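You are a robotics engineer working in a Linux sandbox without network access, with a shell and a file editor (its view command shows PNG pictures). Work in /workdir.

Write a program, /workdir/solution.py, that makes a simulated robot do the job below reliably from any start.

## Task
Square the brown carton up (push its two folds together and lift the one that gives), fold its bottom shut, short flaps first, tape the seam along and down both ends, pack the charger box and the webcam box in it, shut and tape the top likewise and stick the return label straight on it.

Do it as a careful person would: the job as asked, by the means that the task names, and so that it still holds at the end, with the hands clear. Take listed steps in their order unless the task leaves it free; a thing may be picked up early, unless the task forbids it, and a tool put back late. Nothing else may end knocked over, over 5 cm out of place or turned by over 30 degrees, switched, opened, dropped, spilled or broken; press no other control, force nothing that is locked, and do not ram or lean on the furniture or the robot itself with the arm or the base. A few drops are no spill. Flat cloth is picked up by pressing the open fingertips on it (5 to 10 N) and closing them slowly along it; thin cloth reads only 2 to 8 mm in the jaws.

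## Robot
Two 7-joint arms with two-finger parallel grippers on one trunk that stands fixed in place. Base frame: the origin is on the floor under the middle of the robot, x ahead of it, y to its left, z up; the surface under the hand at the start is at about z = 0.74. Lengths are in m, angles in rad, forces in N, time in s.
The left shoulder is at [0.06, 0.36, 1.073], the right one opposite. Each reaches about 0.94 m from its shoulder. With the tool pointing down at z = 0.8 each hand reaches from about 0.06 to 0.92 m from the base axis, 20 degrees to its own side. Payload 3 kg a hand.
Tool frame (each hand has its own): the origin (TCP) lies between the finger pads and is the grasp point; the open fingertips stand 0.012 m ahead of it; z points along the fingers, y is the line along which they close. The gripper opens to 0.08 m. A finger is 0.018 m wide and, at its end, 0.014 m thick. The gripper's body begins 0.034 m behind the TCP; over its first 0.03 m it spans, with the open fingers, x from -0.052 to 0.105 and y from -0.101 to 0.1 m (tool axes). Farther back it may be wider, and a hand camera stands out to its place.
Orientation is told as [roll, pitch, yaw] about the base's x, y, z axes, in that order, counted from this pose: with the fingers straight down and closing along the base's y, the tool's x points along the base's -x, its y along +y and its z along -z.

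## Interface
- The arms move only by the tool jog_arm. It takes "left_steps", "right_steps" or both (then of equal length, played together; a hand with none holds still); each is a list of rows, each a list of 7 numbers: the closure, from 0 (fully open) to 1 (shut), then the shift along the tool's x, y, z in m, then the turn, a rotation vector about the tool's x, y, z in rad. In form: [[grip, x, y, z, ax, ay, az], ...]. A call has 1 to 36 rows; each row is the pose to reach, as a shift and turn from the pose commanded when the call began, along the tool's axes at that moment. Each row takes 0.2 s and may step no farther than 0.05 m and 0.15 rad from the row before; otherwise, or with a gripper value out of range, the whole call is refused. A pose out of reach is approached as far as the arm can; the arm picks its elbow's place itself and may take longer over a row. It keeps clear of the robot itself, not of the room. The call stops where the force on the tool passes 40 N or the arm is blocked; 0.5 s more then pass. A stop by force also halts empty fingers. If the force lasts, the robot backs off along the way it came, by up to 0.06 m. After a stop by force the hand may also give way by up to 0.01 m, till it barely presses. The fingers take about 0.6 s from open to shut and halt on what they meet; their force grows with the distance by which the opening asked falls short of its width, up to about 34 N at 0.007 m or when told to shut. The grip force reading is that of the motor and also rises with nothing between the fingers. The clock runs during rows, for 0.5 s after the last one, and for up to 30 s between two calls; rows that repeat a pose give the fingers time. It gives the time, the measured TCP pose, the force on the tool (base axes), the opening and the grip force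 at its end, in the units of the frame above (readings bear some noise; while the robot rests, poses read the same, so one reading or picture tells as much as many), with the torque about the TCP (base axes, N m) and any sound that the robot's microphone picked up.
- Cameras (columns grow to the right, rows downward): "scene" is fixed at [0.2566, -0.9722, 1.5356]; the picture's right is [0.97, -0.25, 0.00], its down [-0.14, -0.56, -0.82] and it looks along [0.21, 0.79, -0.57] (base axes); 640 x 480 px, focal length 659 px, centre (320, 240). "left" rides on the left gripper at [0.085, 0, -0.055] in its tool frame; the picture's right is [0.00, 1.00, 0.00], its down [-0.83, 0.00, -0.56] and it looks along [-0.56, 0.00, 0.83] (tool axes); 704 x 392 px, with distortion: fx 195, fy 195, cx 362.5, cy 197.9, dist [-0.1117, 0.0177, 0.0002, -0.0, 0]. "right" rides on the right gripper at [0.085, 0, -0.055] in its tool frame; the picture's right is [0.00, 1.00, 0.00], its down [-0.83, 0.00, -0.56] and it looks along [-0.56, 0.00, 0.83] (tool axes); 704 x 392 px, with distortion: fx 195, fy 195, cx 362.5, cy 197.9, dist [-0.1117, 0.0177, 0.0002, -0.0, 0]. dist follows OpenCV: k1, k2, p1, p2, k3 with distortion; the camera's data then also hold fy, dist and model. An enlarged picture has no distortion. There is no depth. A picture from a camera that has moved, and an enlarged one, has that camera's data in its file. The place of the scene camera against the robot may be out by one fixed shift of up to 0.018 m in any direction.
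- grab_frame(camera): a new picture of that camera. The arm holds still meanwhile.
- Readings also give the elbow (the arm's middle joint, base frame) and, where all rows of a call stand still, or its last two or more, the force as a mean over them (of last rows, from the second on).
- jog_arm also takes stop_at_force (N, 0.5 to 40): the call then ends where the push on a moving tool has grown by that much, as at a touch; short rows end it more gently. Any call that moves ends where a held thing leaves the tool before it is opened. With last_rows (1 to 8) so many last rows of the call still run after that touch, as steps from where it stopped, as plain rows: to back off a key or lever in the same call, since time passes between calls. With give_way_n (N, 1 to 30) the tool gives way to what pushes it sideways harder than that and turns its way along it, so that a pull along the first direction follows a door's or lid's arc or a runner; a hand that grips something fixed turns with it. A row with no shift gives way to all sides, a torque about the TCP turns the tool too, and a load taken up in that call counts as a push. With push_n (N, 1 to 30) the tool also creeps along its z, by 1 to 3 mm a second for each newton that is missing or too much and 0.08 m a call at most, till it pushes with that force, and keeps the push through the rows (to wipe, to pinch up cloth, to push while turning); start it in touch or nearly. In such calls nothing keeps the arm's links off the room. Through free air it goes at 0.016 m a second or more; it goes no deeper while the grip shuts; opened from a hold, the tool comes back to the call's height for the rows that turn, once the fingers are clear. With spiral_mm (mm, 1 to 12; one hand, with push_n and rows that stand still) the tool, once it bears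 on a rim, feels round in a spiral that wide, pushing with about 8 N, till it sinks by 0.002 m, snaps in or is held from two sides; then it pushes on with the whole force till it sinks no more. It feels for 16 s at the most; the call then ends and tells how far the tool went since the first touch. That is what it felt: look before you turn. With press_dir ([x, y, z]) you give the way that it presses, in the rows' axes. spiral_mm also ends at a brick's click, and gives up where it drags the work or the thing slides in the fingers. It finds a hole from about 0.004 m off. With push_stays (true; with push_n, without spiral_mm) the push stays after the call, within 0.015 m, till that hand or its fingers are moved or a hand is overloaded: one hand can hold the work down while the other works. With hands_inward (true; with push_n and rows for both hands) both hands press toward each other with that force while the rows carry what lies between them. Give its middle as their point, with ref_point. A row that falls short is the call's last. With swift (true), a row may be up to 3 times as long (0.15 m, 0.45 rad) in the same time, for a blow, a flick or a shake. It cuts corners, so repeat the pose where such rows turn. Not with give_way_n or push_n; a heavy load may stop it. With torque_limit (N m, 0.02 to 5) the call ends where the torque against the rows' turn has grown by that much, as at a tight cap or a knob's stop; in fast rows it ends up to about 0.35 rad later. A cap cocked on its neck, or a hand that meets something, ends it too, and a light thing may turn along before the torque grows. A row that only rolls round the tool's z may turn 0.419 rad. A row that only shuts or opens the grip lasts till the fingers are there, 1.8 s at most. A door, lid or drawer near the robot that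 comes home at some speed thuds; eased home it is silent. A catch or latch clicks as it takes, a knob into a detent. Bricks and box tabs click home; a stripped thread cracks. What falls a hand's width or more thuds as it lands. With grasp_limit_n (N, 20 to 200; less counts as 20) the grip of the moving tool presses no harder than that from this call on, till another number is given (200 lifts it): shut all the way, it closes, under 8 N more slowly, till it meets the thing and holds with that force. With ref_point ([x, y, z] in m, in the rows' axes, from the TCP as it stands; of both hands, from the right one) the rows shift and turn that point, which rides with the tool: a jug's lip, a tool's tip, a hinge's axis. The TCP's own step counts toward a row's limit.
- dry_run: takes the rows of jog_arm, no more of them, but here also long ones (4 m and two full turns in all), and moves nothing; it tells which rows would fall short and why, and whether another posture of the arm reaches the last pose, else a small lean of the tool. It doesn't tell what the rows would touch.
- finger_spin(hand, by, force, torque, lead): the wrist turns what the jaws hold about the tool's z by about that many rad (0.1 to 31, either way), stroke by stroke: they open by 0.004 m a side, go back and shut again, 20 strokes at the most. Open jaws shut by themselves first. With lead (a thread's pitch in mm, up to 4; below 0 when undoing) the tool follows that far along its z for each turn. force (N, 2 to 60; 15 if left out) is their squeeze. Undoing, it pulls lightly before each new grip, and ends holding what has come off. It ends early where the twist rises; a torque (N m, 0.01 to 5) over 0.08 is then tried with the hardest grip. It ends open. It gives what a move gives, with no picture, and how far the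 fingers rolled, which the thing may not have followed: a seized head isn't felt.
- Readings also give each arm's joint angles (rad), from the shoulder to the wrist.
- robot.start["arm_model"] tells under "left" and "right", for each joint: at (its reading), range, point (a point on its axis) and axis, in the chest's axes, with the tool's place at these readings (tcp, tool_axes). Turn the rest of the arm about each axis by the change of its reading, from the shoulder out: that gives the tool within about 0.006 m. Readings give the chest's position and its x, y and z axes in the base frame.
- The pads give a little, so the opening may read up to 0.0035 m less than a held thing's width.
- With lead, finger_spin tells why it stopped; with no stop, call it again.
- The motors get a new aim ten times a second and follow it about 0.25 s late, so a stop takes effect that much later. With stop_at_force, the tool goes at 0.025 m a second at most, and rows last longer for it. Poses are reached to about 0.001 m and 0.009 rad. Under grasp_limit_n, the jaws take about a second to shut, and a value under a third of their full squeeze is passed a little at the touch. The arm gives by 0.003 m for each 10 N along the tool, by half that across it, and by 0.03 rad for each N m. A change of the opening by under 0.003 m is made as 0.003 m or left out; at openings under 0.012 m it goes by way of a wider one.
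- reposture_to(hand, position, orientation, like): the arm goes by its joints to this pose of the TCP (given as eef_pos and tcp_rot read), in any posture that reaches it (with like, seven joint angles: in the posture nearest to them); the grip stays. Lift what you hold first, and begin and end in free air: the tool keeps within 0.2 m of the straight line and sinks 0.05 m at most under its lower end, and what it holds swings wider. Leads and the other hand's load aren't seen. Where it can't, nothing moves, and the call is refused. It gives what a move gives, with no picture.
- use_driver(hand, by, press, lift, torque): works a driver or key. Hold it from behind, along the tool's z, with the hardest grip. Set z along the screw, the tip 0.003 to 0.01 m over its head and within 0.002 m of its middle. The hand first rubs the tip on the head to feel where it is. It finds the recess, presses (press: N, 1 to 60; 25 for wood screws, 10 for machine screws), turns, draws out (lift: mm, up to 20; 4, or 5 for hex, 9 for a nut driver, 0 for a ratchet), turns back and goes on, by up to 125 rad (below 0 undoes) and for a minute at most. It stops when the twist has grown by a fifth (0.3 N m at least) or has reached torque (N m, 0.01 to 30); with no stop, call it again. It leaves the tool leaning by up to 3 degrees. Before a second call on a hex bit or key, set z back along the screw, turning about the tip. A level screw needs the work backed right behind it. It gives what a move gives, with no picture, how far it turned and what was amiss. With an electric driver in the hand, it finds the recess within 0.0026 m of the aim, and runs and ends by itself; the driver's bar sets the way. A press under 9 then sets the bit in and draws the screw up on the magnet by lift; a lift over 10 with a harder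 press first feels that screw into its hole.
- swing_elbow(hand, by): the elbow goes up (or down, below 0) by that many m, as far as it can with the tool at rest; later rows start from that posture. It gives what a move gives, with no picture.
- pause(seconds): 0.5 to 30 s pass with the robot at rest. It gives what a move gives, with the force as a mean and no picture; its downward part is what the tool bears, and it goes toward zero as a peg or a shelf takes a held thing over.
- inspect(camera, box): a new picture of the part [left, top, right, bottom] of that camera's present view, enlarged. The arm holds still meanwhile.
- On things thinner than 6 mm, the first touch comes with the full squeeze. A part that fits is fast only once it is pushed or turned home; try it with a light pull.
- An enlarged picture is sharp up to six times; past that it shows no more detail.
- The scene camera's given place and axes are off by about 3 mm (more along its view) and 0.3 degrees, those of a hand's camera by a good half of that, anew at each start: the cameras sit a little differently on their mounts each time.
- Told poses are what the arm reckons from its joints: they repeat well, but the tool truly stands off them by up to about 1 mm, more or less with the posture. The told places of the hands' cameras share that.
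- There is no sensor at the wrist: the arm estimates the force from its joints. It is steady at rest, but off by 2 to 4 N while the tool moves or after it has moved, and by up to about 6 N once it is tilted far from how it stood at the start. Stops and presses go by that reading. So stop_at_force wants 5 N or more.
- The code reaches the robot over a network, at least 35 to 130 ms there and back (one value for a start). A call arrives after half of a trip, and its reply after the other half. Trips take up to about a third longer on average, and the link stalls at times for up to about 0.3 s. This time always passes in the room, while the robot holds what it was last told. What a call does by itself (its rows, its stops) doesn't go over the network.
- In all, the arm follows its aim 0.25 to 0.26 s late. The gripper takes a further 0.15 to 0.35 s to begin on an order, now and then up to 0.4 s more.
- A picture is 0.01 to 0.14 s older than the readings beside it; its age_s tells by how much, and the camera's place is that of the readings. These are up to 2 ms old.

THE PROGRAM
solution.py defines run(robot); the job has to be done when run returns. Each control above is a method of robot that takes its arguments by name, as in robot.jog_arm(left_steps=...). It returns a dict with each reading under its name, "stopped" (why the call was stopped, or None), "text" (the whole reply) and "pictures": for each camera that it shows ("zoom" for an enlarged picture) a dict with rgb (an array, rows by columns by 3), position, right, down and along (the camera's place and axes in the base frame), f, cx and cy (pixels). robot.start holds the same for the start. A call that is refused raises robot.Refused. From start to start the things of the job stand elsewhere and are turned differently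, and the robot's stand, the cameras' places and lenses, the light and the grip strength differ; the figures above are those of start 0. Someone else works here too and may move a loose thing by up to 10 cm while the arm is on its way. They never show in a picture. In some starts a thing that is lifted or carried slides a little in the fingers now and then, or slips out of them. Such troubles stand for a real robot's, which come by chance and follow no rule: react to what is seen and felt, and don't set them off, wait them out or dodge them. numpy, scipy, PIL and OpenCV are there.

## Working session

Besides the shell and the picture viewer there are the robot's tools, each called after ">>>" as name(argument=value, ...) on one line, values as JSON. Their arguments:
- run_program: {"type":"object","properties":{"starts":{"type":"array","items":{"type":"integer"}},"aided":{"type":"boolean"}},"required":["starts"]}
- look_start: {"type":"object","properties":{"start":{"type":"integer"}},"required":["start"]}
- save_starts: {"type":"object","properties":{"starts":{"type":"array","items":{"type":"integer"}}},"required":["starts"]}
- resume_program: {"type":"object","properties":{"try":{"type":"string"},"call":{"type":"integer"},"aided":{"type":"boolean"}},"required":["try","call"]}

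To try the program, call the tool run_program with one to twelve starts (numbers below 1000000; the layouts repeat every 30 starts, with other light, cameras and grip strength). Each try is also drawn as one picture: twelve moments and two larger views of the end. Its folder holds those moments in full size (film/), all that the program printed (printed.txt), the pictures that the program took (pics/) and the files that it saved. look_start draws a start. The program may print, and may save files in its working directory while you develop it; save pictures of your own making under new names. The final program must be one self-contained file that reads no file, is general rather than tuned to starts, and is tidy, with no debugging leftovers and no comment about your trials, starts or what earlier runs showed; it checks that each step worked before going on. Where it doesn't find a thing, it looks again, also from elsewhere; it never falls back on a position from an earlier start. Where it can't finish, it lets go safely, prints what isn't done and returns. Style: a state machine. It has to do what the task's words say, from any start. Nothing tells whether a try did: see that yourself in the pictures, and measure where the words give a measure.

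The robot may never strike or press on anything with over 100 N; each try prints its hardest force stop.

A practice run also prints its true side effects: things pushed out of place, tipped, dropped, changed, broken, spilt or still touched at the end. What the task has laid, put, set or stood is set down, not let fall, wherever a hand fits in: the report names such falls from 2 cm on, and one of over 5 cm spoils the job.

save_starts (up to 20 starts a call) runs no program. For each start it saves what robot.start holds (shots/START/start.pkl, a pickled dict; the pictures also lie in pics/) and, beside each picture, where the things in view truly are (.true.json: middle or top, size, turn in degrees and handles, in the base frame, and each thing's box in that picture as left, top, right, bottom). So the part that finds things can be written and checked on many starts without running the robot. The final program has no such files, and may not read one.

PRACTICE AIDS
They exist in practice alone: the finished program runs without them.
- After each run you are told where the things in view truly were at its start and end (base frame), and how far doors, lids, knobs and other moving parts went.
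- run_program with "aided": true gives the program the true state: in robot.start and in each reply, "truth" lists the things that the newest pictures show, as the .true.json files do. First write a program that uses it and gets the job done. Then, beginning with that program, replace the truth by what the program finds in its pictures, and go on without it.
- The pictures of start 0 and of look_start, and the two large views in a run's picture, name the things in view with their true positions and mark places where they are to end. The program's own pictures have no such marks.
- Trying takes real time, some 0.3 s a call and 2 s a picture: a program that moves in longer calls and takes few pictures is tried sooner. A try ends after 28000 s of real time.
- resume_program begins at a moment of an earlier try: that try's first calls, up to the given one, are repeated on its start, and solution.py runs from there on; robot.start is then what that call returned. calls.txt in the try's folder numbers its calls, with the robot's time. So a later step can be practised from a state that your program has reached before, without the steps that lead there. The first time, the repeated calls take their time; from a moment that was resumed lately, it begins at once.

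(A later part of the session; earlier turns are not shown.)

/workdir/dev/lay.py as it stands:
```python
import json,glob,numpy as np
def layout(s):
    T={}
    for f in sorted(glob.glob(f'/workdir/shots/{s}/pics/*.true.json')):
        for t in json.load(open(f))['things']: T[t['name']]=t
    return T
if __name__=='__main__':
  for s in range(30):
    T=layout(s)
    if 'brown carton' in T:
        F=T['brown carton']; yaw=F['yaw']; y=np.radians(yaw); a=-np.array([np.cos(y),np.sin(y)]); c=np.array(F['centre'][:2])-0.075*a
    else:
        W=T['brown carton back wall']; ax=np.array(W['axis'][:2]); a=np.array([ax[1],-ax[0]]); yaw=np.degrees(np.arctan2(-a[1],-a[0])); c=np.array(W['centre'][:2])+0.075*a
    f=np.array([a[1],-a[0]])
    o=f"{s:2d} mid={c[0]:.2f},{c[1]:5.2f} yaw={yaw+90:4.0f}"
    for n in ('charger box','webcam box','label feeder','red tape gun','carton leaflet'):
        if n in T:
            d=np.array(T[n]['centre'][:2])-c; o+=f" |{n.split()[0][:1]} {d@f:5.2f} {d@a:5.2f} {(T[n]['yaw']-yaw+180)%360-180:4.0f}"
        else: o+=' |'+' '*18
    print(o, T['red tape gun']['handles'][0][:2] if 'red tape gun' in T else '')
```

```bash
cd /workdir; cat src/f_see.py src/g_eyes.py src/g_stroke.py
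```

```text
# ---------------------------------------------------------------- seeing

class View:
    """A picture of a hand's camera. Colours are told against the grey of the table top."""

    def __init__(self, picture, arms):
        self.camera = Pose(vec(*picture['position']),
                           np.column_stack([picture['right'], picture['down'], picture['along']]))
        self.focus, self.centre = vec(picture['f'], picture['fy']), vec(picture['cx'], picture['cy'])
        self.bend = picture['dist'][:2]
        self.rgb = cv2.GaussianBlur(picture['rgb'].astype(np.float32), (0, 0), 0.7) + 2
        self.size = self.rgb.shape[1::-1]
        rows, columns = np.indices(self.rgb.shape[:2])
        bent = (np.dstack([columns, rows]) - self.centre) / self.focus
        straight = bent
        for _ in range(12):
            straight = 0.3 * straight + 0.7 * bent / self.bending(straight)
        rays = np.dstack([straight, np.ones(rows.shape)]) @ self.camera.R.T
        self.rays = (rays / np.linalg.norm(rays, axis=2, keepdims=True)).astype(np.float32)
        self.open = ~self.hidden_by(*arms)
        self.on_table = self.rays[..., 2] < -0.6
        self.maps = {}

    def bending(self, points):
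        square = (points * points).sum(-1, keepdims=True)
        return 1 + square * (self.bend[0] + square * self.bend[1])

    def project(self, points):
        local = self.camera.inverse() @ points
        straight = local[..., :2] / np.maximum(local[..., 2:], 0.01)
        straight = straight / np.maximum(1, np.linalg.norm(straight, axis=-1, keepdims=True) / 3.5)
        return self.centre + self.focus * straight * self.bending(straight)

    def hidden_by(self, centres, radii):
        offsets = centres - self.camera.p
        distances = np.linalg.norm(offsets, axis=1)
        apart = distances > radii + 0.02
        toward = (offsets / distances[:, None])[apart].astype(np.float32)
        covered = (self.rays[::4, ::4] @ toward.T > np.sqrt(1 - (radii / distances)[apart] ** 2)).any(2)
        return cv2.resize(cv2.dilate(covered.astype(np.uint8), np.ones((3, 3))), self.size) > 0

    def silhouette(self, faces):
        mask = np.zeros(self.open.shape, np.uint8)
        for outline in np.round(self.project(faces) * 16).astype(np.int32):
            cv2.fillPoly(mask, [outline], 1, cv2.LINE_8, 4)
        return mask

    def table_colour(self, usual):
        """The log colour that the table top has, or would have, at each pixel."""
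        logs = np.log(self.rgb)
        tint = logs[..., [0, 2]] - logs[..., 1:2]
        grey = area = self.on_table & self.open & (self.rgb[..., 1] > 50)
        middle = usual[[0, 2]] - usual[1]
        for reach in (0.16, 0.1, 0.07, 0.05, 0.05):
            grey = area & (np.linalg.norm(tint - middle, axis=2) < reach)
            if grey.sum() < 3000:
                return np.broadcast_to(usual, logs.shape), usual
            middle = np.median(tint[grey], 0)
        level = np.median(logs[grey, 1])
        field = np.full(grey.shape, level, np.float32)
        for above in (0.2, 0.12, 0.1):
            off = logs[..., 1] - field
            weight = (grey & (off < above) & (off > -0.3)).astype(np.float32)
            field = (smooth(weight * logs[..., 1]) + 0.01 * level) / (smooth(weight) + 0.01)
        cast = vec(middle[0], 0, middle[1])
        return field[..., None] + cast, level + cast

    def classify(self, usual):
        """Makes a map for each kind of surface, from -1 (surely not) through 0 (unknown) to 1; gives the table's colour."""
        reference, usual = self.table_colour(usual)
        red, green, blue = (np.log(self.rgb) - reference).astype(np.float32).transpose(2, 0, 1)
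        redness, blueness = red - green, blue - green
        tint = np.hypot(redness, blueness)
        warmth, blush = 1.45 * redness - 2.15 * blueness, redness + 0.68 * blueness
        lit = (self.rgb[..., 1] - 14) / 8
        white = np.minimum((green - 0.14) / 0.1, (0.16 - tint) / 0.04)
        dark = np.minimum((-0.4 - green) / 0.25, (-0.08 - warmth) / 0.15)
        grey = np.minimum((0.1 - tint) / 0.05, (green + 0.7) / 0.2)
        cream = np.minimum.reduce([(redness - blueness - 0.035) / 0.03, (green + 0.3) / 0.2, (0.2 - tint) / 0.05])
        kinds = {'card': np.minimum.reduce([(warmth - 0.5) / 0.4, (0.3 - blush) / 0.1, lit]),
                 'tape': np.minimum((warmth - 1.6) / 0.3, lit),
                 'roll': np.minimum.reduce([(warmth - 0.6) / 0.5, (0.4 - blush) / 0.2, lit]),
                 'red': np.minimum((blush - 0.4) / 0.35, lit),
                 'teal': np.minimum((-redness - 0.18) / 0.15, lit),
                 'white': white, 'feeder': np.maximum(dark, white), 'paper': np.maximum(cream, white),
                 'table': np.maximum(grey, -0.15)}
        for kind, values in kinds.items():
            values = np.clip(values, -1, 1)
            if kind in ('card', 'roll', 'paper', 'feeder', 'white'):
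                values = np.where(self.on_table, values, np.clip(values, -0.1 if kind == 'paper' else -1, 0.1))
            self.maps[kind] = values * self.open
        return usual

    def evidence(self, kind, faces):
        mask = self.silhouette(faces)
        return cv2.mean(self.maps[kind], mask)[0] * cv2.countNonZero(mask)

    def sample(self, kind, points):
        """A map's values at points in space; 0 outside the picture."""
        pixels = self.project(points).astype(np.float32)
        return cv2.remap(self.maps[kind], pixels[..., 0], pixels[..., 1], cv2.INTER_LINEAR)


def smooth(image):
    small = cv2.resize(image, None, fx=0.125, fy=0.125, interpolation=cv2.INTER_AREA)
    return cv2.resize(cv2.GaussianBlur(small, (0, 0), 5), image.shape[::-1])


def quad(*corners):
    corners = np.array(corners, float)
    shares = np.linspace(0, 1, 6, endpoint=False)[:, None, None]
    return (corners + shares * (np.roll(corners, -1, 0) - corners)).swapaxes(0, 1).reshape(1, -1, 3)


def plate(x0, x1, y0, y1, z):
    return quad((x0, y0, z), (x1, y0, z), (x1, y1, z), (x0, y1, z))


def disc(x, y, z, radius):
    return np.array([[(x + radius * cosd(angle), y + radius * sind(angle), z) for angle in range(0, 360, 15)]])


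def prism(face, height):
    """A level plate with the sides that reach from it down by a height."""
    rim = face[0, ::6]
    sides = [quad(a, b, b - height * Z, a - height * Z) for a, b in zip(rim, np.roll(rim, -1, 0))]
    return np.vstack([face, *sides])


class Shape(namedtuple('Shape', 'parts turns extras', defaults=[()])):
    """What a thing looks like: parts(*extras) gives (kind of surface, faces) pairs in the thing's frame.

    It is sought in the given turns against the table. Extras are further measures, each as (usual value, spread).
    """

    @property
    def usual_parts(self):
        return self.parts(*(usual for usual, _ in self.extras))


Sight = namedtuple('Sight', 'place extras match')


def fit(views, shape, start, steps, rounds):
    """Climbs from (x, y, yaw, *extras) to where the shape covers the most of its colours."""
    usual, spread = np.reshape(shape.extras, (-1, 2)).T

    def cost(values):
        return -evidence(views, shape, values) + 30 * (((values[3:] - usual) / spread) ** 2).sum()
    values = vec(*start)
    for shrink in (1, 0.4, 0.15)[:rounds]:
        simplex = values + np.vstack([np.zeros(len(values)), np.diag(shrink * vec(*steps, *spread))])
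        result = minimize(cost, values, method='Nelder-Mead',
                          options={'initial_simplex': simplex, 'maxfev': 18 * len(values), 'xatol': 0, 'fatol': 0})
        values = result.x
    return -result.fun, values


def evidence(views, shape, values):
    place = spot(*values[:3])
    return sum(view.evidence(kind, place @ faces) for kind, faces in shape.parts(*values[3:]) for view in views)


def match(views, shape, place, extras):
    """Near 1 where the shape is filled with its colours and they end at its outline; 0 if it is out of sight."""
    inside, around = [], []
    for view in views:
        for kind, faces in shape.parts(*extras):
            mask = view.silhouette(place @ faces)
            rim = cv2.dilate(mask, np.ones((13, 13))) > cv2.dilate(mask, np.ones((3, 3)))
            inside.append(view.maps[kind][(mask > 0) & view.open & view.on_table])
            around.append(view.maps[kind][rim & view.open & view.on_table])
    inside, around = np.concatenate(inside), np.concatenate(around)
    if len(inside) < 150 or len(around) < 50:
        return 0.0
    return (inside > 0).mean() - (around > 0).mean()


def likely_places(views, shape, area, count=5):
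    """Rough places (x, y, yaw) where the shape's plan covers the most of its colours, as seen from above."""
    cell = max(0.005, max(np.ptp(faces[..., :2]) for _, faces in shape.usual_parts) / 50)
    x, y = (np.arange(-half, half, cell) for half in area.half[:2])
    ground = area.pose @ np.dstack([*np.meshgrid(x, y), np.zeros((len(y), len(x)))]) * (1, 1, 0) + TABLE_Z * Z
    layers = [(faces, sum(view.sample(kind, ground + np.median(faces[..., 2]) * Z) for view in views))
              for kind, faces in shape.usual_parts]
    found = []
    for turn in shape.turns:
        total = 0
        for faces, seen in layers:
            plan = np.zeros((81, 81), np.float32)
            for outline in np.round((faces @ rot(Z, turn).T)[..., :2] / cell + 40).astype(np.int32):
                cv2.fillPoly(plan, [outline], 1)
            total = total + cv2.filter2D(seen, -1, plan, borderType=cv2.BORDER_CONSTANT)
        for peak in np.argwhere((total == cv2.dilate(total, np.ones((15, 15)))) & (total > max(0, total.max() / 2))):
            found.append((total[tuple(peak)], *ground[tuple(peak)][:2], area.pose.yaw + turn))
    chosen = []
    for _, *place in sorted(found, reverse=True):
        if all(math.dist(place[:2], other[:2]) > 0.04 or abs(wrap(place[2] - other[2])) > 25 for other in chosen):
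            chosen.append(place)
    return chosen[:count]


def locate(views, shape, area, expected=None):
    """Where a thing lies: near the expected place, or else anywhere in the area."""
    usual = [value for value, _ in shape.extras]

    def sight(starts):
        rough = [fit(views, shape, start, (0.012, 0.012, 7), 1) for start in starts]
        _, values = fit(views, shape, max(rough, key=lambda result: result[0])[1], (0.004, 0.004, 2), 3)
        place = spot(*values[:3])
        return Sight(place, values[3:], match(views, shape, place, values[3:]))
    best = Sight(None, None, 0.0)
    if expected is not None:
        best = sight([(*expected.p[:2], expected.yaw, *usual)])
        if best.match > 0.7 and best.place.gap_to(expected)[0] < 0.02:
            return best
    starts = [(*place, *usual) for place in likely_places(views, shape, area)]
    return max([best, sight(starts)], key=lambda found: found.match) if starts else best


# ---------------------------------------------------------------- what the things look like

def rigid(*parts):
    return lambda: parts


def lying_carton(angle):
    """The squared carton on its long wall, open toward the robot."""
    reach = LONG_WALL / 2 + FLAP
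    upper = vec(0, -WIDTH * cosd(angle), WIDTH * sind(angle) + BOARD)
    corners = [vec(0, -END, 0), vec(0, END, 0), vec(0, END, BOARD) + upper, vec(0, -END, BOARD) + upper]
    return [('card', np.vstack([quad(a - reach * X, a + reach * X, b + reach * X, b - reach * X)
                                for a, b in zip(corners, corners[1:] + corners[:1])]))]


def standing_carton(top, closed, near, far, left, right):
    """The carton with its long flaps' creases at that height and its upper flaps folded in by these angles."""
    faces = [plate(-SIDE, SIDE, -END, END, 0)] if closed else []
    for out, along, angle, crease in ((-SIDE * X, END * Y, near, top), (SIDE * X, END * Y, far, top),
                                      (END * Y, SIDE * X, left, top - BOARD), (-END * Y, SIDE * X, right, top - BOARD)):
        hinge, span = out + crease * Z, along - 1.5 * BOARD * unit(along)
        edge = hinge + FLAP * (cosd(angle) * Z - sind(angle) * unit(out))
        faces += [quad(out - along, out + along, hinge + along, hinge - along),
                  quad(hinge - span, hinge + span, edge + span, edge - span)]
    return [('card', np.vstack(faces))]


def standing(top, closed, long, short):
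    return Shape(lambda *angles: standing_carton(top, closed, *angles), range(-60, 61, 15), (long, long, short, short))


def parcel(kind, length, width, height):
    top = plate(-length / 2, length / 2, -width / 2, width / 2, height)
    return Shape(rigid((kind, top if kind == 'white' else prism(top, height))), range(0, 180, 15))


TABLE_TOP = plate(-0.275, 0.275, -0.4, 0.4, 0)
TABLE = Shape(rigid(('table', TABLE_TOP)), range(-70, 71, 10))
LEAFLET_TOP = vec(0.116, 0, 0.28)
LEAFLET = Shape(rigid(('paper', quad(-0.21 * Y, 0.21 * Y, 0.21 * Y + LEAFLET_TOP, -0.21 * Y + LEAFLET_TOP))), (-15, 0, 15))
FLAT_CARTON = Shape(rigid(('card', plate(-0.1265, 0.1265, -0.185, 0.185, 0.006))), range(-60, 61, 10))
LYING_CARTON = Shape(lying_carton, range(-60, 61, 15), ((90, 15),))
GUN = Shape(rigid(('roll', np.vstack([disc(*ROLL, z, 0.055) for z in (0.005, 0.03, 0.052)])),
                  *[('red', prism(plate(-0.058, 0.069, -0.01, 0.01, 0.045), 0.03)),
                    ('red', disc(*ROLL, 0.052, 0.037))] * 2), range(0, 360, 10))
LABEL = Shape(rigid(('feeder', prism(plate(-0.022, 0.081, -0.056, 0.056, 0.07), 0.07)),
                    *[('white', plate(-0.057, 0.057, -0.038, 0.038, LABEL_HEIGHT))] * 2), range(-60, 61, 15))


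# ---------------------------------------------------------------- what is known of the table

LOOKOUTS = [both(lambda side: Pose(vec(x, y + 0.23 * side, z), DOWN))
            for x, y, z in ((0.415, -0.15, 1.2), (0.47, -0.08, 1.17), (0.38, -0.22, 1.24))]


def straight(x, y, yaw=0.0):
    return Pose(vec(x, y, 0), rot(Z, yaw))


class World:
    """Where the things are, and what they look like at present."""

    def __init__(self):
        self.shapes = {'leaflet': LEAFLET, 'carton': FLAT_CARTON, 'tape gun': GUN, 'label': LABEL,
                       **{name: parcel(box.kind, *box.size) for name, box in PARCELS.items()}}
        self.places = {}
        self.extras = {}
        self.carton_size = (0.1265, 0.185, 0.013)
        self.greys = dict.fromkeys(HANDS, np.log(vec(146, 146, 142)))
        self.views = {}

    @property
    def area(self):
        return Block.on(self.places['table'], (-0.3, -0.43, 0), (0.3, 0.43, 0))

    def outline(self, name):
        parts = self.shapes[name].parts(*self.extras[name]) if name in self.extras else self.shapes[name].usual_parts
        return self.places[name] @ np.vstack([faces for _, faces in parts])

    def classify(self, ignored=()):
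        """Tells the colours of the newest views. Those of the ignored things do not count as anything else's."""
        for hand, view in self.views.items():
            if 'table' in self.places:
                view.on_table = view.silhouette(self.places['table'] @ TABLE_TOP) > 0
            for name in ignored:
                if name in self.places:
                    view.on_table &= cv2.dilate(view.silhouette(self.outline(name)), np.ones((5, 5))) == 0
            self.greys[hand] = view.classify(self.greys[hand])

    def spy(self, name):
        """Looks for a thing in the newest views, and tells whether it was found."""
        if name == 'table':
            self.classify()
            sight = locate(self.views.values(), TABLE, Block.on(spot(0, 0, 0), (0.1, -0.9, 0), (1.2, 0.7, 0)))
        else:
            self.classify(LOOKALIKES[name])
            expected = self.places.get(name, self.places['table'] @ straight(0.11, 0) if name == 'leaflet' else None)
            sight = locate(self.views.values(), self.shapes[name], self.area, expected)
        if sight.match < LEAST_MATCH.get(name, 0.55):
            return False
        self.places[name], self.extras[name] = sight.place, sight.extras
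        return True

    def expect_carton(self, place, shape, size):
        self.places['carton'], self.shapes['carton'], self.carton_size = place, shape, size
        self.extras.pop('carton', None)

    def blocks(self, carton=None):
        """The things as obstacles, by name; the carton may be thought of as standing elsewhere."""
        if 'table' not in self.places:
            return {('table', 0): Block.on(spot(0, 0, 0), (0.2, -1, -0.1), (1.2, 1, 0.1))}
        places = {**self.places, 'carton': carton or self.places.get('carton')}
        half = vec(*self.carton_size)
        extents = {'table': [((-0.275, -0.4, -0.1), (0.275, 0.4, 0), 0)],
                   'carton': [(half * (-1, -1, 0), half, 0)],
                   'tape gun': [((-0.06, -0.012, 0), (0.07, 0.012, 0.047), 0), ((0.18, -0.05, 0), (0.248, 0.01, 0.056), 0)],
                   'label': [((-0.03, -0.06, 0), (0.085, 0.06, 0.076), 0), ((-0.057, -0.038, 0.07), (0, 0.038, 0.076), 0)],
                   **{name: [(vec(*box.size) * (-0.5, -0.5, 0), vec(*box.size) * (0.5, 0.5, 1), 0)]
                      for name, box in PARCELS.items()}}
        blocks = {(name, index): Block.on(places[name], low, high, 0.01)
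                  for name, parts in extents.items() if places.get(name) for index, (low, high, _) in enumerate(parts)}
        if 'tape gun' in places:
            for turn in (0, 60, 120):
                blocks['tape gun', turn + 2] = Block.on(places['tape gun'] @ straight(*ROLL, turn),
                                                        (-0.053, -0.022, 0), (0.053, 0.022, 0.058), 0.01)
        if 'leaflet' in places:
            board = Pose(LEAFLET_TOP / 2, axes(LEAFLET_TOP, X))
            blocks['leaflet', 0] = Block(places['leaflet'] @ board, vec(0.003, 0.21, 0.152), 0.03)
        blocks['wall', 0] = Block.on(places['table'], (0.28, -2, -1), (1, 2, 2))
        return blocks

    def scene(self, *touched, carton=None):
        blocks = self.blocks(carton)
        return Scene({key: block for key, block in blocks.items() if key[0] not in touched},
                     {key: block for key, block in blocks.items() if key[0] in touched})

    def room(self, place, half):
        """How far the carton, of that half size, would be at a place from the other things and the table's edges."""
        rim = place @ np.vstack([plate(-half[0], half[0], -half[1], half[1], 0.02)[0],
                                 plate(-half[0], half[0], -half[1], half[1], 0.002)[0]])
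        others = [block.clearance(rim, 0) for (name, _), block in self.blocks().items() if name not in ('table', 'carton')]
        inset = (vec(0.275, 0.4) - np.abs(self.places['table'].inverse() @ rim)[:, :2]).min()
        return min(others), inset


LOOKALIKES = {'leaflet': (), 'carton': ('leaflet',), 'tape gun': ('leaflet',), 'label': ('leaflet',),
              'charger box': ('leaflet', 'label'), 'webcam box': ('leaflet',)}
LEAST_MATCH = {'table': 0.3, 'leaflet': 0.4, 'tape gun': 0.5}


# ---------------------------------------------------------------- one strip of tape

class TapeStroke:
    """Rolls the gun up one end wall, along the seam and down the other, led by the force and the sound of the tape.

    The tape rips off the roll wherever the roller presses it on, and snaps where the blade cuts it.
    """
    TAIL = 0.042

    def __init__(self, rig, place, top):
        self.rig, self.place, self.top = rig, place, top
        self.first_hold, self.aside, self.last_hold = (place @ pose for pose in holding(top))
        self.free = np.zeros(3)
        self.height = None

    def roll(self, *way, stride=0.005, turn=0.05):
        """Takes the roller through points (along, over the top, lean). Gives the force on it and the sounds."""
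        self.rig.sounds.clear()
        self.rig.go([{'right': self.place @ rolling(along, self.top + up, lean)} for along, up, lean in way],
                    stride=stride, turn=turn)
        return self.rig.force('right') @ self.place.R - self.free, list(self.rig.sounds)

    def feel(self, points, outward, force):
        """Edges the roller on through the points till the tape takes or it presses with that force."""
        for point in points:
            push, sounds = self.roll(point, point)
            if 'rip' in sounds or push @ outward > force:
                return point, sounds
        raise Trouble('the roller does not meet the carton')

    def hold(self, pose):
        """Presses both long flaps down with the left hand."""
        self.rig.go([{'left': pose.shifted(0.08 * Z)}, {'left': pose.shifted(0.05 * Z)}])
        self.rig.go({'left': pose.shifted(-0.0035 * Z)}, stride=0.006)

    def up_the_first_end(self):
        self.hold(self.first_hold)
        start = (0.138, -self.TAIL, -10)
        self.free, _ = self.roll((0.145, 0, -10), start, start, start, stride=0.02)
        (along, _, _), heard = self.feel([(s, -self.TAIL, -10) for s in np.arange(0.128, 0.106, -0.0015)], Y, 10)
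        heard += self.roll((along - 0.002, -self.TAIL, -10), (along - 0.002, 0, -10), (along - 0.002, 0.008, -10),
                           (along - 0.002, 0.021, -10), (0.1, 0.021, -10), stride=0.004)[1]
        if 'rip' not in heard:
            raise Trouble('the tape does not take on the end wall')
        self.place = self.place @ straight(0, along - 0.119)

    def along_the_seam(self):
        (_, height, _), _ = self.feel([(0.1, up, -10) for up in np.arange(0.018, 0.002, -0.001)], Z, 5.5)
        stations = np.arange(0.082, -0.09, -0.0185)
        for along in stations:
            if along == stations[2]:
                self.rig.go([{'left': self.first_hold.shifted(0.04 * Z)}, {'left': self.aside}])
            lean = np.interp(along, (-0.085, 0.063), (38, -10))
            push, sounds = self.roll((along, height - give(lean), lean))
            height += 0.001 * (push[2] > 10) - 0.001 * (push[2] < 7 and 'rip' not in sounds)
        self.hold(self.last_hold)
        self.roll((-0.108, height - give(48), 48))
        self.height = height - 0.0125

    def down_the_second_end(self):
        def points(*way):
            return [(along, self.height + up, lean) for along, up, lean in way]
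        clear = (-0.134, -0.012, 50)
        self.free += self.roll(*points((-0.117, 0.009, 50), (-0.124, 0.004, 50), clear, clear, clear))[0]
        (along, _, _), _ = self.feel(points(*((s, -0.012, 50) for s in np.arange(-0.1295, -0.11, 0.0015))), -Y, 4.5)
        along += 0.002
        self.roll(*points((along, -0.012, 50), (along, -self.TAIL + 0.001, 50)), stride=0.004)
        for point in points(*((along, -self.TAIL, lean) for lean in range(46, 33, -2))):
            if 'snap' in self.roll(point)[1]:
                break
        else:
            raise Trouble('the tape was not cut')
        self.roll((-0.16, -self.TAIL, 42))
        self.roll((-0.2, 0.1, 30), stride=0.02, turn=0.1)
        self.rig.go({'left': self.last_hold.shifted(0.1 * Z)})


def give(lean):
    """How much lower the roller has to be told to press as hard as at the start: the wrist gives with the lever."""
    return np.interp(lean, (-10, 10, 25, 50), (0, -0.0004, 0.0004, 0.003))
```

```bash
cd /workdir; cat src/h_job.py; cat dev/hook.py; cat dev/make.py; cat dev/off.py
```

```text
# ---------------------------------------------------------------- the job

class Job:
    """The state machine. Each state returns the next one."""

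    def __init__(self, robot):
        self.rig = Rig(robot)
        self.planner = Planner(robot.start)
        self.world = World()
        self.upright = False
        self.gun_place = None
        self.label_side = None
        self.work_place = None
        self.to_pack = list(PARCELS)

    def run(self, state):
        while state:
            state = state()

    # ------------------------------------------------------------ looking

    def look(self, hands=HANDS):
        postures = self.rig.postures
        balls = [self.planner.arms[hand].balls(postures[hand], hand_balls(self.rig.width(hand))) for hand in HANDS]
        arms = [np.concatenate(part) for part in zip(*balls)]
        self.world.views = {hand: View(self.rig.picture(hand), arms) for hand in hands}

    def find(self, name):
        """Finds a thing in the newest views, or else from other places."""
        for lookout in (None, *LOOKOUTS):
            if lookout:
                self.approach({'lookout': [lookout]}, self.world.scene())
                self.look()
            if self.world.spy(name):
                return self.world.places[name]
        raise Trouble(f'the {name} was not found')

    # ------------------------------------------------------------ getting there

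    def shape_hands(self, closure, gun=False):
        """Tells the planner how wide the hands will be, and whether the gun is held."""
        self.planner.tool_balls = dict.fromkeys(HANDS, hand_balls(0.08 * (1 - closure)))
        if gun:
            self.planner.tool_balls['right'] = np.vstack([hand_balls(0.02), GUN_BALLS])

    def best(self, options, scene, enough=0.75):
        """The option (a list of steps) with the best plan, as its key and that plan."""
        best = None
        for key, steps in options.items():
            plan = self.planner.rate(steps, scene, self.planner.parked)
            if best is None or plan.merit > best[1].merit:
                best = key, plan
            if plan.merit > enough:
                break
        return best

    def travel(self, goals):
        """Takes the arms by their joints to the goal postures."""
        for _ in range(2):
            merit, legs = self.planner.route(goals, self.world.scene(), self.rig.postures)
            if merit < 0:
                raise Trouble('there is no clear way for the arms')
            if all([self.swing(hand, posture) for hand, passing in legs for posture in passing]):
                return

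    def swing(self, hand, goal):
        """Moves an arm straight by its joints, or else only its hand along that way. Tells whether it was the former."""
        arm, start = self.planner.arms[hand], self.rig.postures[hand]
        way = np.linspace(start, goal, 1 + 4 * math.ceil(np.abs(goal - start).max() / 0.7))
        for index in range(4, len(way), 4):
            if not self.rig.repose(hand, arm.pose(way[index]), way[index]):
                self.rig.go([{hand: arm.pose(posture)} for posture in way[index - 3:]])
                return False
        return True

    def approach(self, options, scene):
        """Brings the hands to the first step of the best option, and gives its key."""
        key, plan = self.best(options, scene)
        if plan.merit < 0:
            raise Trouble(f'the arms have no room ({plan.why})')
        self.travel(plan.postures)
        self.rig.go(options[key][0])
        return key

    def hover(self, name, options, closure, touched=()):
        """Comes over a thing for the best of options(place), until it is seen to lie there still.

        Gives its place and the key of the option.
        """
        for _ in range(4):
            place = self.world.places[name]
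            self.shape_hands(closure)
            key = self.approach(options(place), self.world.scene(name, *touched))
            hands = list(options(place)[key][0])
            self.rig.grip(closure, *hands)
            self.look(hands)
            aims = dict(self.rig.aim)
            found = self.find(name)
            far, angle = found.gap_to(place)
            if far < 0.015 and angle < 0.1 and all(aims[hand] is self.rig.aim[hand] for hand in HANDS):
                return found, key
        raise Trouble(f'the {name} does not stay where it was seen')

    def squeeze(self, step, gap, inward, force, stride):
        """Closes the hands in on the carton, from a gap, till they press with that force. Gives the gap then."""
        def pressure():
            return (self.rig.force('left') - self.rig.force('right')) @ inward / 2
        free = pressure()
        self.rig.go(step(gap), stride=0.004)
        while pressure() - free < force:
            gap -= stride
            if gap < -0.02:
                raise Trouble('the carton is not between the hands')
            self.rig.go(step(gap))
        return gap

    # ------------------------------------------------------------ choosing places

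    def places_by(self, candidates, half, least_room, merits, enough):
        """The first of the candidate places that is good enough, else the best. merits(place) yields its ratings."""
        best = (-1.0, None)
        for place in candidates:
            others, inset = self.world.room(place, half)
            if others < least_room[0] or inset < least_room[1]:
                continue
            merit = 1.0
            for rating in merits(place):
                merit = min(merit, rating)
                if merit <= best[0]:
                    break
            best = max(best, (merit, place), key=lambda option: option[0])
            if best[0] >= enough:
                break
        return best

    def merit(self, options, closure, carton, *touched, gun=False):
        self.shape_hands(closure, gun)
        return self.best(options, self.world.scene('carton', *touched, carton=carton), 0.6)[1].merit

    def open_places(self):
        """Places well out on the table, where the hands can roll the carton between them."""
        table = self.world.places['table']
        places = [table @ straight(x, y, yaw) for x in (-0.15, -0.11, -0.07, -0.04) for y in (-0.08, -0.04, 0, 0.04, 0.08)
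                  for yaw in {0, round(-table.yaw / 2)}]
        return sorted(places, key=lambda place: np.linalg.norm(place.p[:2] - (0.47, -0.13)) + abs(place.yaw) / 500)

    def landing(self, turnovers, start, wanted=None, enough=0.55):
        """Where to set the carton down after turning it: at the wanted place if possible. Gives merit and place."""
        def merits(end):
            if min(self.world.room(start.toward(end, share), (SIDE, END))[0] for share in (0.3, 0.6)) < 0.005:
                yield -1.0
            yield self.merit({way: way.outline(start, end) for way in turnovers}, 0.55, start)
        return self.places_by([wanted] * bool(wanted) + self.open_places()[:14], (SIDE, END), (0.03, 0.015), merits, enough)

    def choose_work_place(self):
        """A place where the flaps can be folded and taped."""
        crease, table = UPRIGHT if self.upright else BOTTOM_UP, self.world.places['table']
        places = [table @ straight(x, y, yaw) for x in (-0.175, -0.155, -0.13) for y in np.arange(-0.15, 0.11, 0.035)
                  for yaw in (10, 0, -8, -16, -24, -32)]
        places.sort(key=lambda place: np.linalg.norm(place.p[:2] - (0.39, -0.18)) + abs(place.yaw + 17) / 250)

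        def merits(place):
            yield self.merit({0: along(place, taping(self.top))}, 0.35, place, 'tape gun', gun=True)
            yield self.merit(short_options(place, crease), 0, place)
            yield self.merit(long_options(place, crease, self.upright), 1, place)
        merit, self.work_place = self.places_by(places, (SIDE, END), (0.03, 0.015), merits, 0.55)
        if merit < 0:
            raise Trouble('there is no place to work on the carton')

    # ------------------------------------------------------------ states

    def survey(self):
        self.approach({'lookout': [LOOKOUTS[0]]}, self.world.scene())
        self.look()
        for name in ('table', *self.world.shapes):
            self.find(name)
        return self.make_room

    def make_room(self):
        """Slides the flat carton aside if the hands would not fit beside it."""
        start = self.world.places['carton']
        shifts = [(x, y, yaw) for x in np.arange(-0.075, 0.08, 0.025) for y in np.arange(-0.06, 0.07, 0.015)
                  for yaw in range(-24, 25, 8)]
        shifts.sort(key=lambda shift: math.hypot(shift[0], shift[1], shift[2] / 400))

        def merits(place):
            if place.gap_to(start)[0] > 0.001 and self.world.room(start.toward(place, 0.5), (0.1265, 0.185))[0] < 0.002:
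                yield -1.0
            yield self.merit({0: along(place, squaring())}, 0.6, place, 'table')
            yield self.landing(STANDING_UP, place @ straight(0, -0.01), enough=0.4)[0]
        merit, place = self.places_by([start @ straight(*shift) for shift in shifts], (0.1265, 0.185), (0.002, -0.03), merits, 0.4)
        if merit < 0:
            raise Trouble('there is no room beside the carton')
        far, angle = place.gap_to(start)
        if far < 0.001 and angle < 0.01:
            return self.square
        start, _ = self.hover('carton', lambda at: {0: [placed(at, on_flat(0.18)), placed(at, on_flat(0.01)),
                                                        placed(place, on_flat(0.01))]}, 0.6, ['table'])
        self.rig.go(placed(start, on_flat(0.03)))
        self.rig.go(placed(start, on_flat(0.005)), stride=0.005)
        self.rig.go([placed(start.toward(place, share), on_flat(0.005)) for share in (0.25, 0.5, 0.75, 1)], stride=0.008)
        self.rig.go(placed(place, on_flat(0.1)), stride=0.02)
        self.world.places['carton'] = place
        return self.square

    def square(self):
        rig = self.rig
        place, _ = self.hover('carton', lambda at: {0: along(at, squaring())}, 0.6, ['table'])
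        rig.go(placed(place, raised(on_folds(0, gap=0.007), 0.022)))
        rig.go(placed(place, on_folds(0, gap=0.007)), stride=0.005, stop_at_force=15)
        gap = self.squeeze(lambda gap: placed(place, on_folds(0, gap=gap)), -0.002, place.R[:, 1], 23, 0.001)
        rig.go(along(place, opening((4, 6, 9, 12, 16, *range(20, 131, 5)), gap)), stride=0.007)
        rig.wait(20)
        rig.go(along(place, letting_down(gap)), stride=0.007)
        left, right = (place.inverse() @ rig.aim[hand] for hand in HANDS)
        rig.go(placed(place, {'left': left.shifted(0.01 * Y)}), stride=0.002)
        rig.go(along(place, [{'left': left.shifted(vec(0, 0.03, 0.06)), 'right': right.shifted(vec(0, -0.01, 0.01))},
                             {'left': left.shifted(vec(0, 0.07, 0.23)), 'right': right.shifted(vec(0, -0.04, 0.1))}]))
        self.world.expect_carton(place @ straight(0, -0.01), LYING_CARTON, (TUBE / 2, END + 0.01, 0.16))
        return self.stand_up

    def turn(self, turnovers, wanted):
        """Clamps the carton by its end walls, turns it and sets it down; gives where."""
        rig = self.rig
        merit, end = self.landing(turnovers, self.world.places['carton'], wanted)
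        if merit < 0:
            raise Trouble('there is no room to turn the carton')
        start, way = self.hover('carton', lambda at: {way: way.outline(at, end) for way in turnovers}, 0.55)
        rig.go(placed(start, way.taking(0.02)), stride=0.02)
        gap = self.squeeze(lambda gap: placed(start, way.taking(gap)), 0.0, start.R[:, 1], 11, 0.0015)
        rig.go(way.way(start, end, gap), stride=0.015, turn=0.09)
        rig.go(placed(end, way.leaving(gap)), stride=0.003)
        rig.go(placed(end, way.leaving(0.02)), stride=0.005)
        rig.go(way.outline(start, end)[-1])
        return end

    def stand_up(self):
        self.choose_work_place()
        end = self.turn(STANDING_UP, self.work_place)
        self.world.expect_carton(end, standing(BOTTOM_UP, False, (0, 5), (0, 5)), (SIDE, END, TUBE))
        return self.carry

    @property
    def crease(self):
        return UPRIGHT if self.upright else BOTTOM_UP

    @property
    def top(self):
        return LID if self.upright else BOTTOM

    def carry(self):
        rig, end = self.rig, self.work_place
        far, angle = end.gap_to(self.world.places['carton'])
        if far > 0.01 or angle > 0.05:
            start, _ = self.hover('carton', lambda at: {0: carrying(self.crease, at, end)}, 0.4)
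            steps = carrying(self.crease, start, end)
            rig.go(steps[1], stride=0.02)
            rig.grip(1, *HANDS)
            rig.go(steps[2:-1], stride=0.015, turn=0.06)
            rig.grip(0.4, *HANDS)
            rig.go(steps[-1])
            self.world.places['carton'] = end
        return self.spread if self.upright else self.fold_short

    def fold_short(self):
        rig, crease = self.rig, self.crease
        place, lean = self.hover('carton', lambda at: short_options(at, crease), 0)
        steps = short_options(place, crease)[lean]
        rig.go(steps[1], stride=0.02)
        rig.go(steps[2:-3], stride=0.008)
        rig.wait(15)
        rig.go(steps[-3], stride=0.008)
        rig.go(steps[-2:])
        long = (-52, 12) if self.upright else (0, 5)
        self.world.expect_carton(place, standing(crease, self.upright, long, (87, 5)), self.world.carton_size)
        return self.fold_long

    def fold_long(self):
        rig, crease = self.rig, self.crease
        place, near = self.hover('carton', lambda at: long_options(at, crease, self.upright), 1)
        steps = long_options(place, crease, self.upright)[near]
        rig.go(steps[1], stride=0.02)
        rig.go(steps[2:-3], stride=0.008)
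        rig.wait(10)
        rig.go(steps[-3:], stride=0.015)
        self.world.expect_carton(place, standing(crease, self.upright, (53, 8), (87, 2)), (SIDE, END, crease + 0.055))
        return self.take_gun

    def take_gun(self):
        rig = self.rig
        place, _ = self.hover('tape gun', lambda at: {0: along(at, taking_gun())}, 0.3, ['table'])
        over, near, grip = along(place, taking_gun())
        rig.go(near)
        rig.go(grip, stride=0.012)
        rig.grip(1, 'right')
        if not 0.015 < rig.width('right') < 0.027:
            raise Trouble('the tape gun was not gripped')
        rig.go(near, stride=0.01)
        rig.go(over)
        self.gun_place = self.world.places.pop('tape gun')
        return self.tape

    def tape(self):
        rig, top = self.rig, self.top
        self.shape_hands(0.35, gun=True)
        self.approach({0: along(self.world.places['carton'], taping(top))}, self.world.scene('carton'))
        rig.grip(0.35, 'left')
        self.look(['left'])
        stroke = TapeStroke(rig, self.find('carton'), top)
        stroke.up_the_first_end()
        stroke.along_the_seam()
        stroke.down_the_second_end()
        self.world.expect_carton(stroke.place, standing(self.crease, self.upright, (90, 1), (90, 1)), (SIDE, END, top))
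< truncated lines 316-325 >
...right')
        rig.go(over)
        self.world.places['tape gun'], self.gun_place = self.gun_place, None
        return self.take_label if self.upright else self.turn_over

    def turn_over(self):
        self.upright = True
        self.choose_work_place()
        end = self.turn(TURNING_OVER, self.work_place)
        self.world.expect_carton(end, standing(UPRIGHT, True, (0, 5), (0, 5)), (SIDE, END, UPRIGHT + FLAP))
        return self.carry

    def spread(self):
        rig = self.rig
        place, near = self.hover('carton', lambda at: {near: along(at, spreading(near)) for near in HANDS}, 1)
        steps = along(place, spreading(near))
        rig.go(steps[1], stride=0.02)
        rig.go(steps[2:-3], stride=0.008)
        rig.wait(6)
        rig.go(steps[-3:], stride=0.015)
        self.world.expect_carton(place, standing(UPRIGHT, True, (-52, 12), (0, 5)), (SIDE + 0.06, END, UPRIGHT + FLAP))
        return self.pack

    def pack(self):
        rig, name = self.rig, self.to_pack[0]
        box, carton = PARCELS[name], self.world.places['carton']

        def options(at):
            return {(turn, facing): box.packing(at, turn, carton, facing) for facing in (-1, 1) for turn in (0, 180)}
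        place, key = self.hover(name, options, 0.08, ['table', 'carton'])
        _, take, lifted, over, leave = options(place)[key]
        rig.go(raised(take, 0.04))
        rig.go(take, stride=0.008)
        rig.grip(1, 'left')
        rig.go(raised(take, 0.03), stride=0.01)
        rig.go([lifted, over])
        self.world.places.pop(name)
        rig.go(raised(leave, 0.03), stride=0.015)
        rig.move(leave, stride=0.004, stop_at_force=7)
        rig.grip(0.1, 'left')
        rig.go(over, stride=0.02)
        self.to_pack.pop(0)
        return self.pack if self.to_pack else self.fold_short

    def take_label(self):
        rig = self.rig
        place, self.label_side = self.hover('label', lambda at: {side: along(at, peeling(side)) for side in (1, -1)}, 0.62, ['table'])
        steps = along(place, peeling(self.label_side))
        rig.go(steps[1], stride=0.02)
        rig.go(steps[2], stride=0.01)
        rig.grip(1, 'left')
        rig.go(steps[3:], stride=0.006)
        return self.stick_label

    def stick_label(self):
        rig, side = self.rig, self.label_side
        place, across = self.hover('carton', lambda at: {x: along(at, labelling(x, side)) for x in (0.031, -0.031)}, 1)
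        *lay, press, slide_off, away = along(place, labelling(across, side))
        rig.go(lay[1], stride=0.015)
        rig.go([*lay[2:], press], stride=0.005)
        rig.grip(0.85, 'left')
        rig.go(slide_off, stride=0.004)
        rig.go(away, stride=0.015)
        dabs = along(place, smoothing(across))
        for closure in (1, 0.5):
            rig.go([raised(dabs[0], 0.01)] * 4, closure=closure)
            rig.go(dabs, stride=0.008)
        rig.go(raised(dabs[-1], 0.1))
        return None


def along(place, steps):
    return [placed(place, step) for step in steps]


def short_options(place, crease):
    return {lean: along(place, short_fold(crease, lean)) for lean in (0, 15)}


def long_options(place, crease, spread):
    return {near: along(place, long_fold(crease, spread, near)) for near in HANDS}


def run(robot):
    job = Job(robot)
    job.run(job.survey)


# ================= dev hook
import pickle, time, traceback, base64
np.set_printoptions(precision=3, suppress=True, linewidth=200)
LOG = open('log.txt', 'w')
def log(*a): print(*a, file=LOG, flush=True)
N = [RESUME['call'] if RESUME else 0]
def short_truth(rep):
    T = {t['name'].replace('brown carton ', '').replace('brown carton', 'front'): t for t in rep.get('truth') or []}
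    return T
def carton_truth(T):
    f = T.get('front'); b = T.get('back wall')
    ang = ' '.join(f"{''.join(w[0] for w in k.split())}={t['now']:.0f}" for k, t in sorted(T.items()) if 'now' in t)
    mid = (np.array(f['centre']) + b['centre']) / 2 if f and b else None
    return f"mid {mid} front {f and (f['centre'], f['yaw'], f['tilt'])} {ang}"
_call = Rig.call
def call(self, control, **a):
    rep = _call(self, control, **a)
    N[0] += 1
    if control in ('jog_arm', 'pause', 'reposture_to'):
        R = self.readings
        log(f"  [{N[0]}] {control[:3]} {'L' * ('left_steps' in a)}{'R' * ('right_steps' in a)}{a.get('hand', '')} FL{R['left_wrist_force']} FR{R['right_wrist_force']} w {R['left_width']} {R['right_width']}",
            rep.get('heard') or '', rep['stopped'] or '', *[k for k in rep if 'leant' in k or 'short' in k])
        if rep['stopped'] and 'stop_at_force' not in a or any('leant' in k for k in rep): print(N[0], 'STOP', str(rep['stopped'])[:70], *[k for k in rep if 'leant' in k])
    return rep
Rig.call = call
_look = Job.look
def look(self, hands=HANDS):
    if TRUTH: self.rig.picture('scene')
    n0 = N[0]; _look(self, hands); w = self.world
    pickle.dump(dict(calls={h: n0 + 1 + i for i, h in enumerate(hands)}, q=self.rig.postures, widths={h: self.rig.width(h) for h in HANDS}, places={k: tuple(v) for k, v in w.places.items()},
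                     greys=w.greys, state=CUR[0], upright=self.upright, carton=(w.shapes['carton'].extras, w.carton_size), truth=self.rig.readings.get('truth')), open(f'look_{n0 + 1:03d}.pkl', 'wb'))
    if TRUTH: log(f'  [{n0 + 1}] truth', carton_truth(short_truth(self.rig.readings)))
Job.look = look
_locate = locate
def locate(views, shape, area, expected=None):
    s = _locate(views, shape, area, expected); LAST[0] = s
    return s
LAST = [None]; CUR = [None]
_spy = World.spy
def spy(self, name):
    old = self.places.get(name); ok = _spy(self, name); s = LAST[0]
    if s.place is not None:
        d = old and old.inverse() @ s.place
        log(f'  [{N[0]}] spy {name} {ok} m={s.match:.2f} {s.place.p[:2]} {s.place.yaw:.1f} ex={np.round(s.extras)}', f'moved {np.round(d.p[:2] * 1e3)} {d.yaw:.1f}' if old else '')
        ims = []
        for v in self.views.values():
            im = np.clip(v.rgb[:, :, ::-1], 0, 255).astype(np.uint8).copy()
            if name != 'table':
                for k, f in self.shapes[name].parts(*s.extras):
                    cv2.drawContours(im, cv2.findContours(v.silhouette(s.place @ f), cv2.RETR_LIST, cv2.CHAIN_APPROX_NONE)[0], -1, (0, 255, 0), 1)
            ims.append(im)
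        if CUR[0] != 'survey' or not ok: cv2.imwrite(f'spy_{N[0]:03d}_{name[:3]}.jpg', np.hstack(ims))
    else: log(f'  [{N[0]}] spy {name} nothing')
    if not ok: print(N[0], 'not seen', name, round(float(s.match), 2))
    return ok
World.spy = spy
_roll = TapeStroke.roll
def roll(self, *way, **k):
    r = _roll(self, *way, **k); log('@', *(f'{v * 1000:.1f}' for v in way[-1][:2]), round(way[-1][2]), np.round(r[0][1:], 1), *r[1]); return r
TapeStroke.roll = roll
_repose = Rig.repose
def repose(self, hand, pose, like):
    ok = _repose(self, hand, pose, like)
    if not ok: log('  REFUSED', hand, pose.p, like)
    return ok
Rig.repose = repose
_approach = Job.approach
def approach(self, options, scene):
    key, plan = self.best(options, scene); log(f'  plan {str(key)[:90]} {plan.merit:.2f} {plan.why}')
    return _approach(self, options, scene)
Job.approach = approach
_route = Planner.route
def route(self, *a):
    r = _route(self, *a); log(f'  route {r[0]:.2f}', [h for h, _ in r[1]]); return r
Planner.route = route
_pb = Job.places_by
def places_by(self, c, half, *a):
    t = time.time(); r = _pb(self, c, half, *a)
    if time.time() - t > 0.0 and sys._getframe(2).f_code.co_name != 'merits': log(f'  place[{sys._getframe(1).f_code.co_name}] {r[0]:.2f}', r[1] and (r[1].p[:2], round(r[1].yaw)), f'{time.time() - t:.1f}s')
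    return r
import sys
Job.places_by = places_by
def wrap_state(name):
    f = getattr(Job, name)
    def g(self):
        CUR[0] = name; log(f'[{N[0]}] == {name} t={self.rig.readings["clock"]}')
        w = self.world; views, w.views = w.views, {}
        mem = dict(call=N[0], state=name, job={k: v for k, v in vars(self).items() if k not in ('rig', 'planner', 'world')}, closure=self.rig.closure, aim=self.rig.aim,
                   world={k: v for k, v in vars(w).items() if k != 'shapes'}, carton=SHAPE[0])
        pickle.dump(plain(mem), open(f'st_{N[0]:03d}_{name}.pkl', 'wb')); w.views = views
        if name == UNTIL and (not RESUME or N[0] > RESUME['call']): return None
        return f(self)
    g.__name__ = name; g.__doc__ = f.__doc__; setattr(Job, name, g)
def plain(v):
    if isinstance(v, Pose): return ('POSE', v.p, v.R)
    if isinstance(v, dict): return {k: plain(x) for k, x in v.items()}
    return v
def unplain(v):
    if isinstance(v, tuple) and v and isinstance(v[0], str) and v[0] == 'POSE': return Pose(v[1], v[2])
    if isinstance(v, dict): return {k: unplain(x) for k, x in v.items()}
    return v
SHAPE = ['FLAT_CARTON']
_standing = standing
def standing(*a):
    s = _standing(*a); NAMES[id(s)] = (s, f'standing{a!r}'); return s
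NAMES = {id(FLAT_CARTON): (0, 'FLAT_CARTON'), id(LYING_CARTON): (0, 'LYING_CARTON')}
_expect = World.expect_carton
def expect(self, place, shape, *a): SHAPE[0] = NAMES[id(shape)][1]; _expect(self, place, shape, *a)
World.expect_carton = expect
for _n in STATES:
    if hasattr(Job, _n): wrap_state(_n)
def run(robot):
    t0 = time.time()
    if RESUME: robot.start['arm_model'] = ARM_MODEL
    job = Job(robot); state = job.survey
    if RESUME:
        m = unplain(RESUME); vars(job).update(m['job']); vars(job.world).update(m['world']); job.rig.closure = m['closure']; job.rig.aim = m['aim'] or job.rig.aim
        job.world.shapes['carton'] = eval(m['carton']); SHAPE[0] = m['carton']; state = getattr(job, m['state'])
    try:
        (globals()['experiment'](job) if 'experiment' in globals() else job.run(state))
    except Exception as e:
        log(traceback.format_exc()); print(N[0], CUR[0], 'EXC', repr(e)[:200])
    print('end', N[0], CUR[0], f'{time.time() - t0:.0f}s')
"""make.py [final] [until=state] [from=runs/x/st_..pkl] [truth] [x=dev/exp.py]"""
import sys,glob,pickle,base64
a=dict((x.split('=')+[''])[:2] for x in sys.argv[1:])
s=''.join(open(f).read() for f in sorted(glob.glob('/workdir/src/*.py')))
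if 'final' not in a:
    b=lambda d:f"__import__('pickle').loads(__import__('base64').b64decode({base64.b64encode(d)!r}))"
    s+=f"\nTRUTH={'truth' in a}\nUNTIL={a.get('until')!r}\nSTATES={open('/workdir/dev/states.txt').read().split()!r}\n"
    if 'from' in a:
        f=glob.glob(a['from'])[0]; print(f)
        s+=f"RESUME={b(open(f,'rb').read())}\nARM_MODEL={pickle.load(open('/workdir/shots/16/start.pkl','rb'))['arm_model']!r}\n"
    else: s+="RESUME=None\n"
    s+=open('/workdir/dev/hook.py').read()
    if 'x' in a: s+='\n'+open(a['x']).read()
compile(s,'solution.py','exec'); open(a.get('out','/workdir/solution.py'),'w').write(s)
"""offline plan chain: off.py layouts..."""
import sys,glob,pickle,time,os
sys.path.insert(0,'/workdir/dev')
from lay import layout
exec(''.join(open(f).read() for f in sorted(glob.glob('/workdir/src/*.py'))))
np.set_printoptions(precision=2,suppress=True,linewidth=200)
def world_of(s):
    fs=[f for f in sorted(glob.glob('/workdir/runs/*/st_*_make_room.pkl')) if int(f.split('start')[1].split('/')[0])%30==s]
    if fs: return {k:Pose(v[1],v[2]) for k,v in pickle.load(open(fs[-1],'rb'))['world']['places'].items()}
    T=layout(s); P={}
    L=T['carton leaflet']; lf=spot(*L['centre'][:2],L['yaw']+90); P['leaflet']=lf@straight(-0.076,0); P['table']=lf@straight(-0.185,0)
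    if 'brown carton' in T: F=T['brown carton']; P['carton']=spot(*F['centre'][:2],F['yaw']+90)@straight(0,-0.075)
    else:
        W=T['brown carton back wall']; ax=W['axis']; P['carton']=spot(*W['centre'][:2],math.degrees(math.atan2(ax[1],ax[0])))@straight(0,0.075)
        if abs(P['carton'].yaw)>90: P['carton']=spot(*W['centre'][:2],P['carton'].yaw+180)@straight(0,0.075)
    for n in PARCELS: P[n]=spot(*T[n]['centre'][:2],T[n]['yaw'])
    G=T.get('red tape gun'); P['tape gun']=spot(*G['handles'][0][:2],G['yaw']) if G else P['table']@straight(-0.163,-0.316,2)
    G=T.get('return label'); P['label']=spot(*G['centre'][:2],G['yaw']+90) if G else P['table']@straight(0.076,0.315)
    return P
class Fake:
    class Refused(Exception): pass
    def __init__(s,n):
        s.start=pickle.load(open(f'/workdir/shots/{n}/start.pkl','rb')); s.arms={h:Arm(h,s.start) for h in HANDS}
        s.q={h:vec(*s.start[h+'_joint angles']) for h in HANDS}; s.aim={h:s.arms[h].pose(s.q[h]) for h in HANDS}; s.calls=0
    def rep(s):
        r={'stopped':None}; s.calls+=1
        for h in HANDS:
            p=s.arms[h].pose(s.q[h]); r.update({h+'_eef_pos':p.p,h+'_tcp_rot':Rotation.from_matrix(p.R@DOWN).as_euler('xyz'),h+'_joint angles':s.q[h],h+'_width':0.022})
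        return r
    def jog_arm(s,**a):
        for h in HANDS:
            base=s.aim[h]
            for row in a.get(h+'_steps',[]):
                s.aim[h]=base@Pose(vec(*row[1:4]),Rotation.from_rotvec(row[4:]).as_matrix()); s.q[h]=s.arms[h].solve(s.q[h][None],s.aim[h],2)[0][0]
        return s.rep()
    def pause(s,seconds): return s.rep()
    def reposture_to(s,hand,position,like,orientation):
        s.q[hand]=vec(*like); s.aim[hand]=s.arms[hand].pose(s.q[hand]); return s.rep()
OUT=[]
def spy(w,name):
    if name not in w.places: w.places[name]=TRUE[name]
    return True
World.spy=spy; Job.look=lambda *a,**k:None
def squeeze(j,step,gap,*a): j.rig.go(step(-0.004)); return -0.004
Job.squeeze=squeeze
_roll=TapeStroke.roll
TapeStroke.roll=lambda t,*w,**k:(_roll(t,*w,**k)[0]*0,['rip','snap'])
TapeStroke.feel=lambda t,pts,*a:(pts[len(pts)//2],['rip'])
for n in dir(Job):
    if n.startswith('check_') or n.startswith('verify'): setattr(Job,n,lambda *a,**k:None)
_ap=Job.approach
def ap(j,options,scene):
    key,plan=j.best(options,scene)
    if plan.merit<LIM: OUT.append(f'{CUR[0]}={plan.merit:.2f}({"".join(c for c in plan.why if c not in "(),\'0123456789")[:14].strip()})')
    return _ap(j,options,scene)
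Job.approach=ap
_route=Planner.route
def route(p,*a):
    r=_route(p,*a)
    if r[0]<0.5: OUT.append(f'route:{CUR[0]}={r[0]:.2f}')
    return r
Planner.route=route
CUR=[None]; LIM=float(os.environ.get('LIM',0.4))
def one(n):
    global TRUE
    TRUE=world_of(n); OUT.clear(); t=time.time(); job=Job(Fake(n)); state=job.survey; f=lambda p:f'{p.p[0]:.2f},{p.p[1]:.2f},{p.yaw:.0f}'
    try:
        while state:
            CUR[0]=state.__name__; old=job.world.places.get('carton'); state=state(); new=job.world.places.get('carton')
            if CUR[0] in('make_room','stand_up','carry','turn_over','shove') and old.gap_to(new)[0]>0.005: OUT.append(f'{CUR[0][:2]}>{f(new)}')
    except Trouble as e: OUT.append(f'TROUBLE {CUR[0]} {e}')
    return f'{n:2d} T{f(TRUE["table"])} {time.time()-t:.0f}s '+' '.join(OUT)
if __name__=='__main__':
    from multiprocessing import Pool
    with Pool(2) as p:
        for r in p.imap(one,[int(a) for a in sys.argv[1:]] or range(30)): print(r,flush=True)
```

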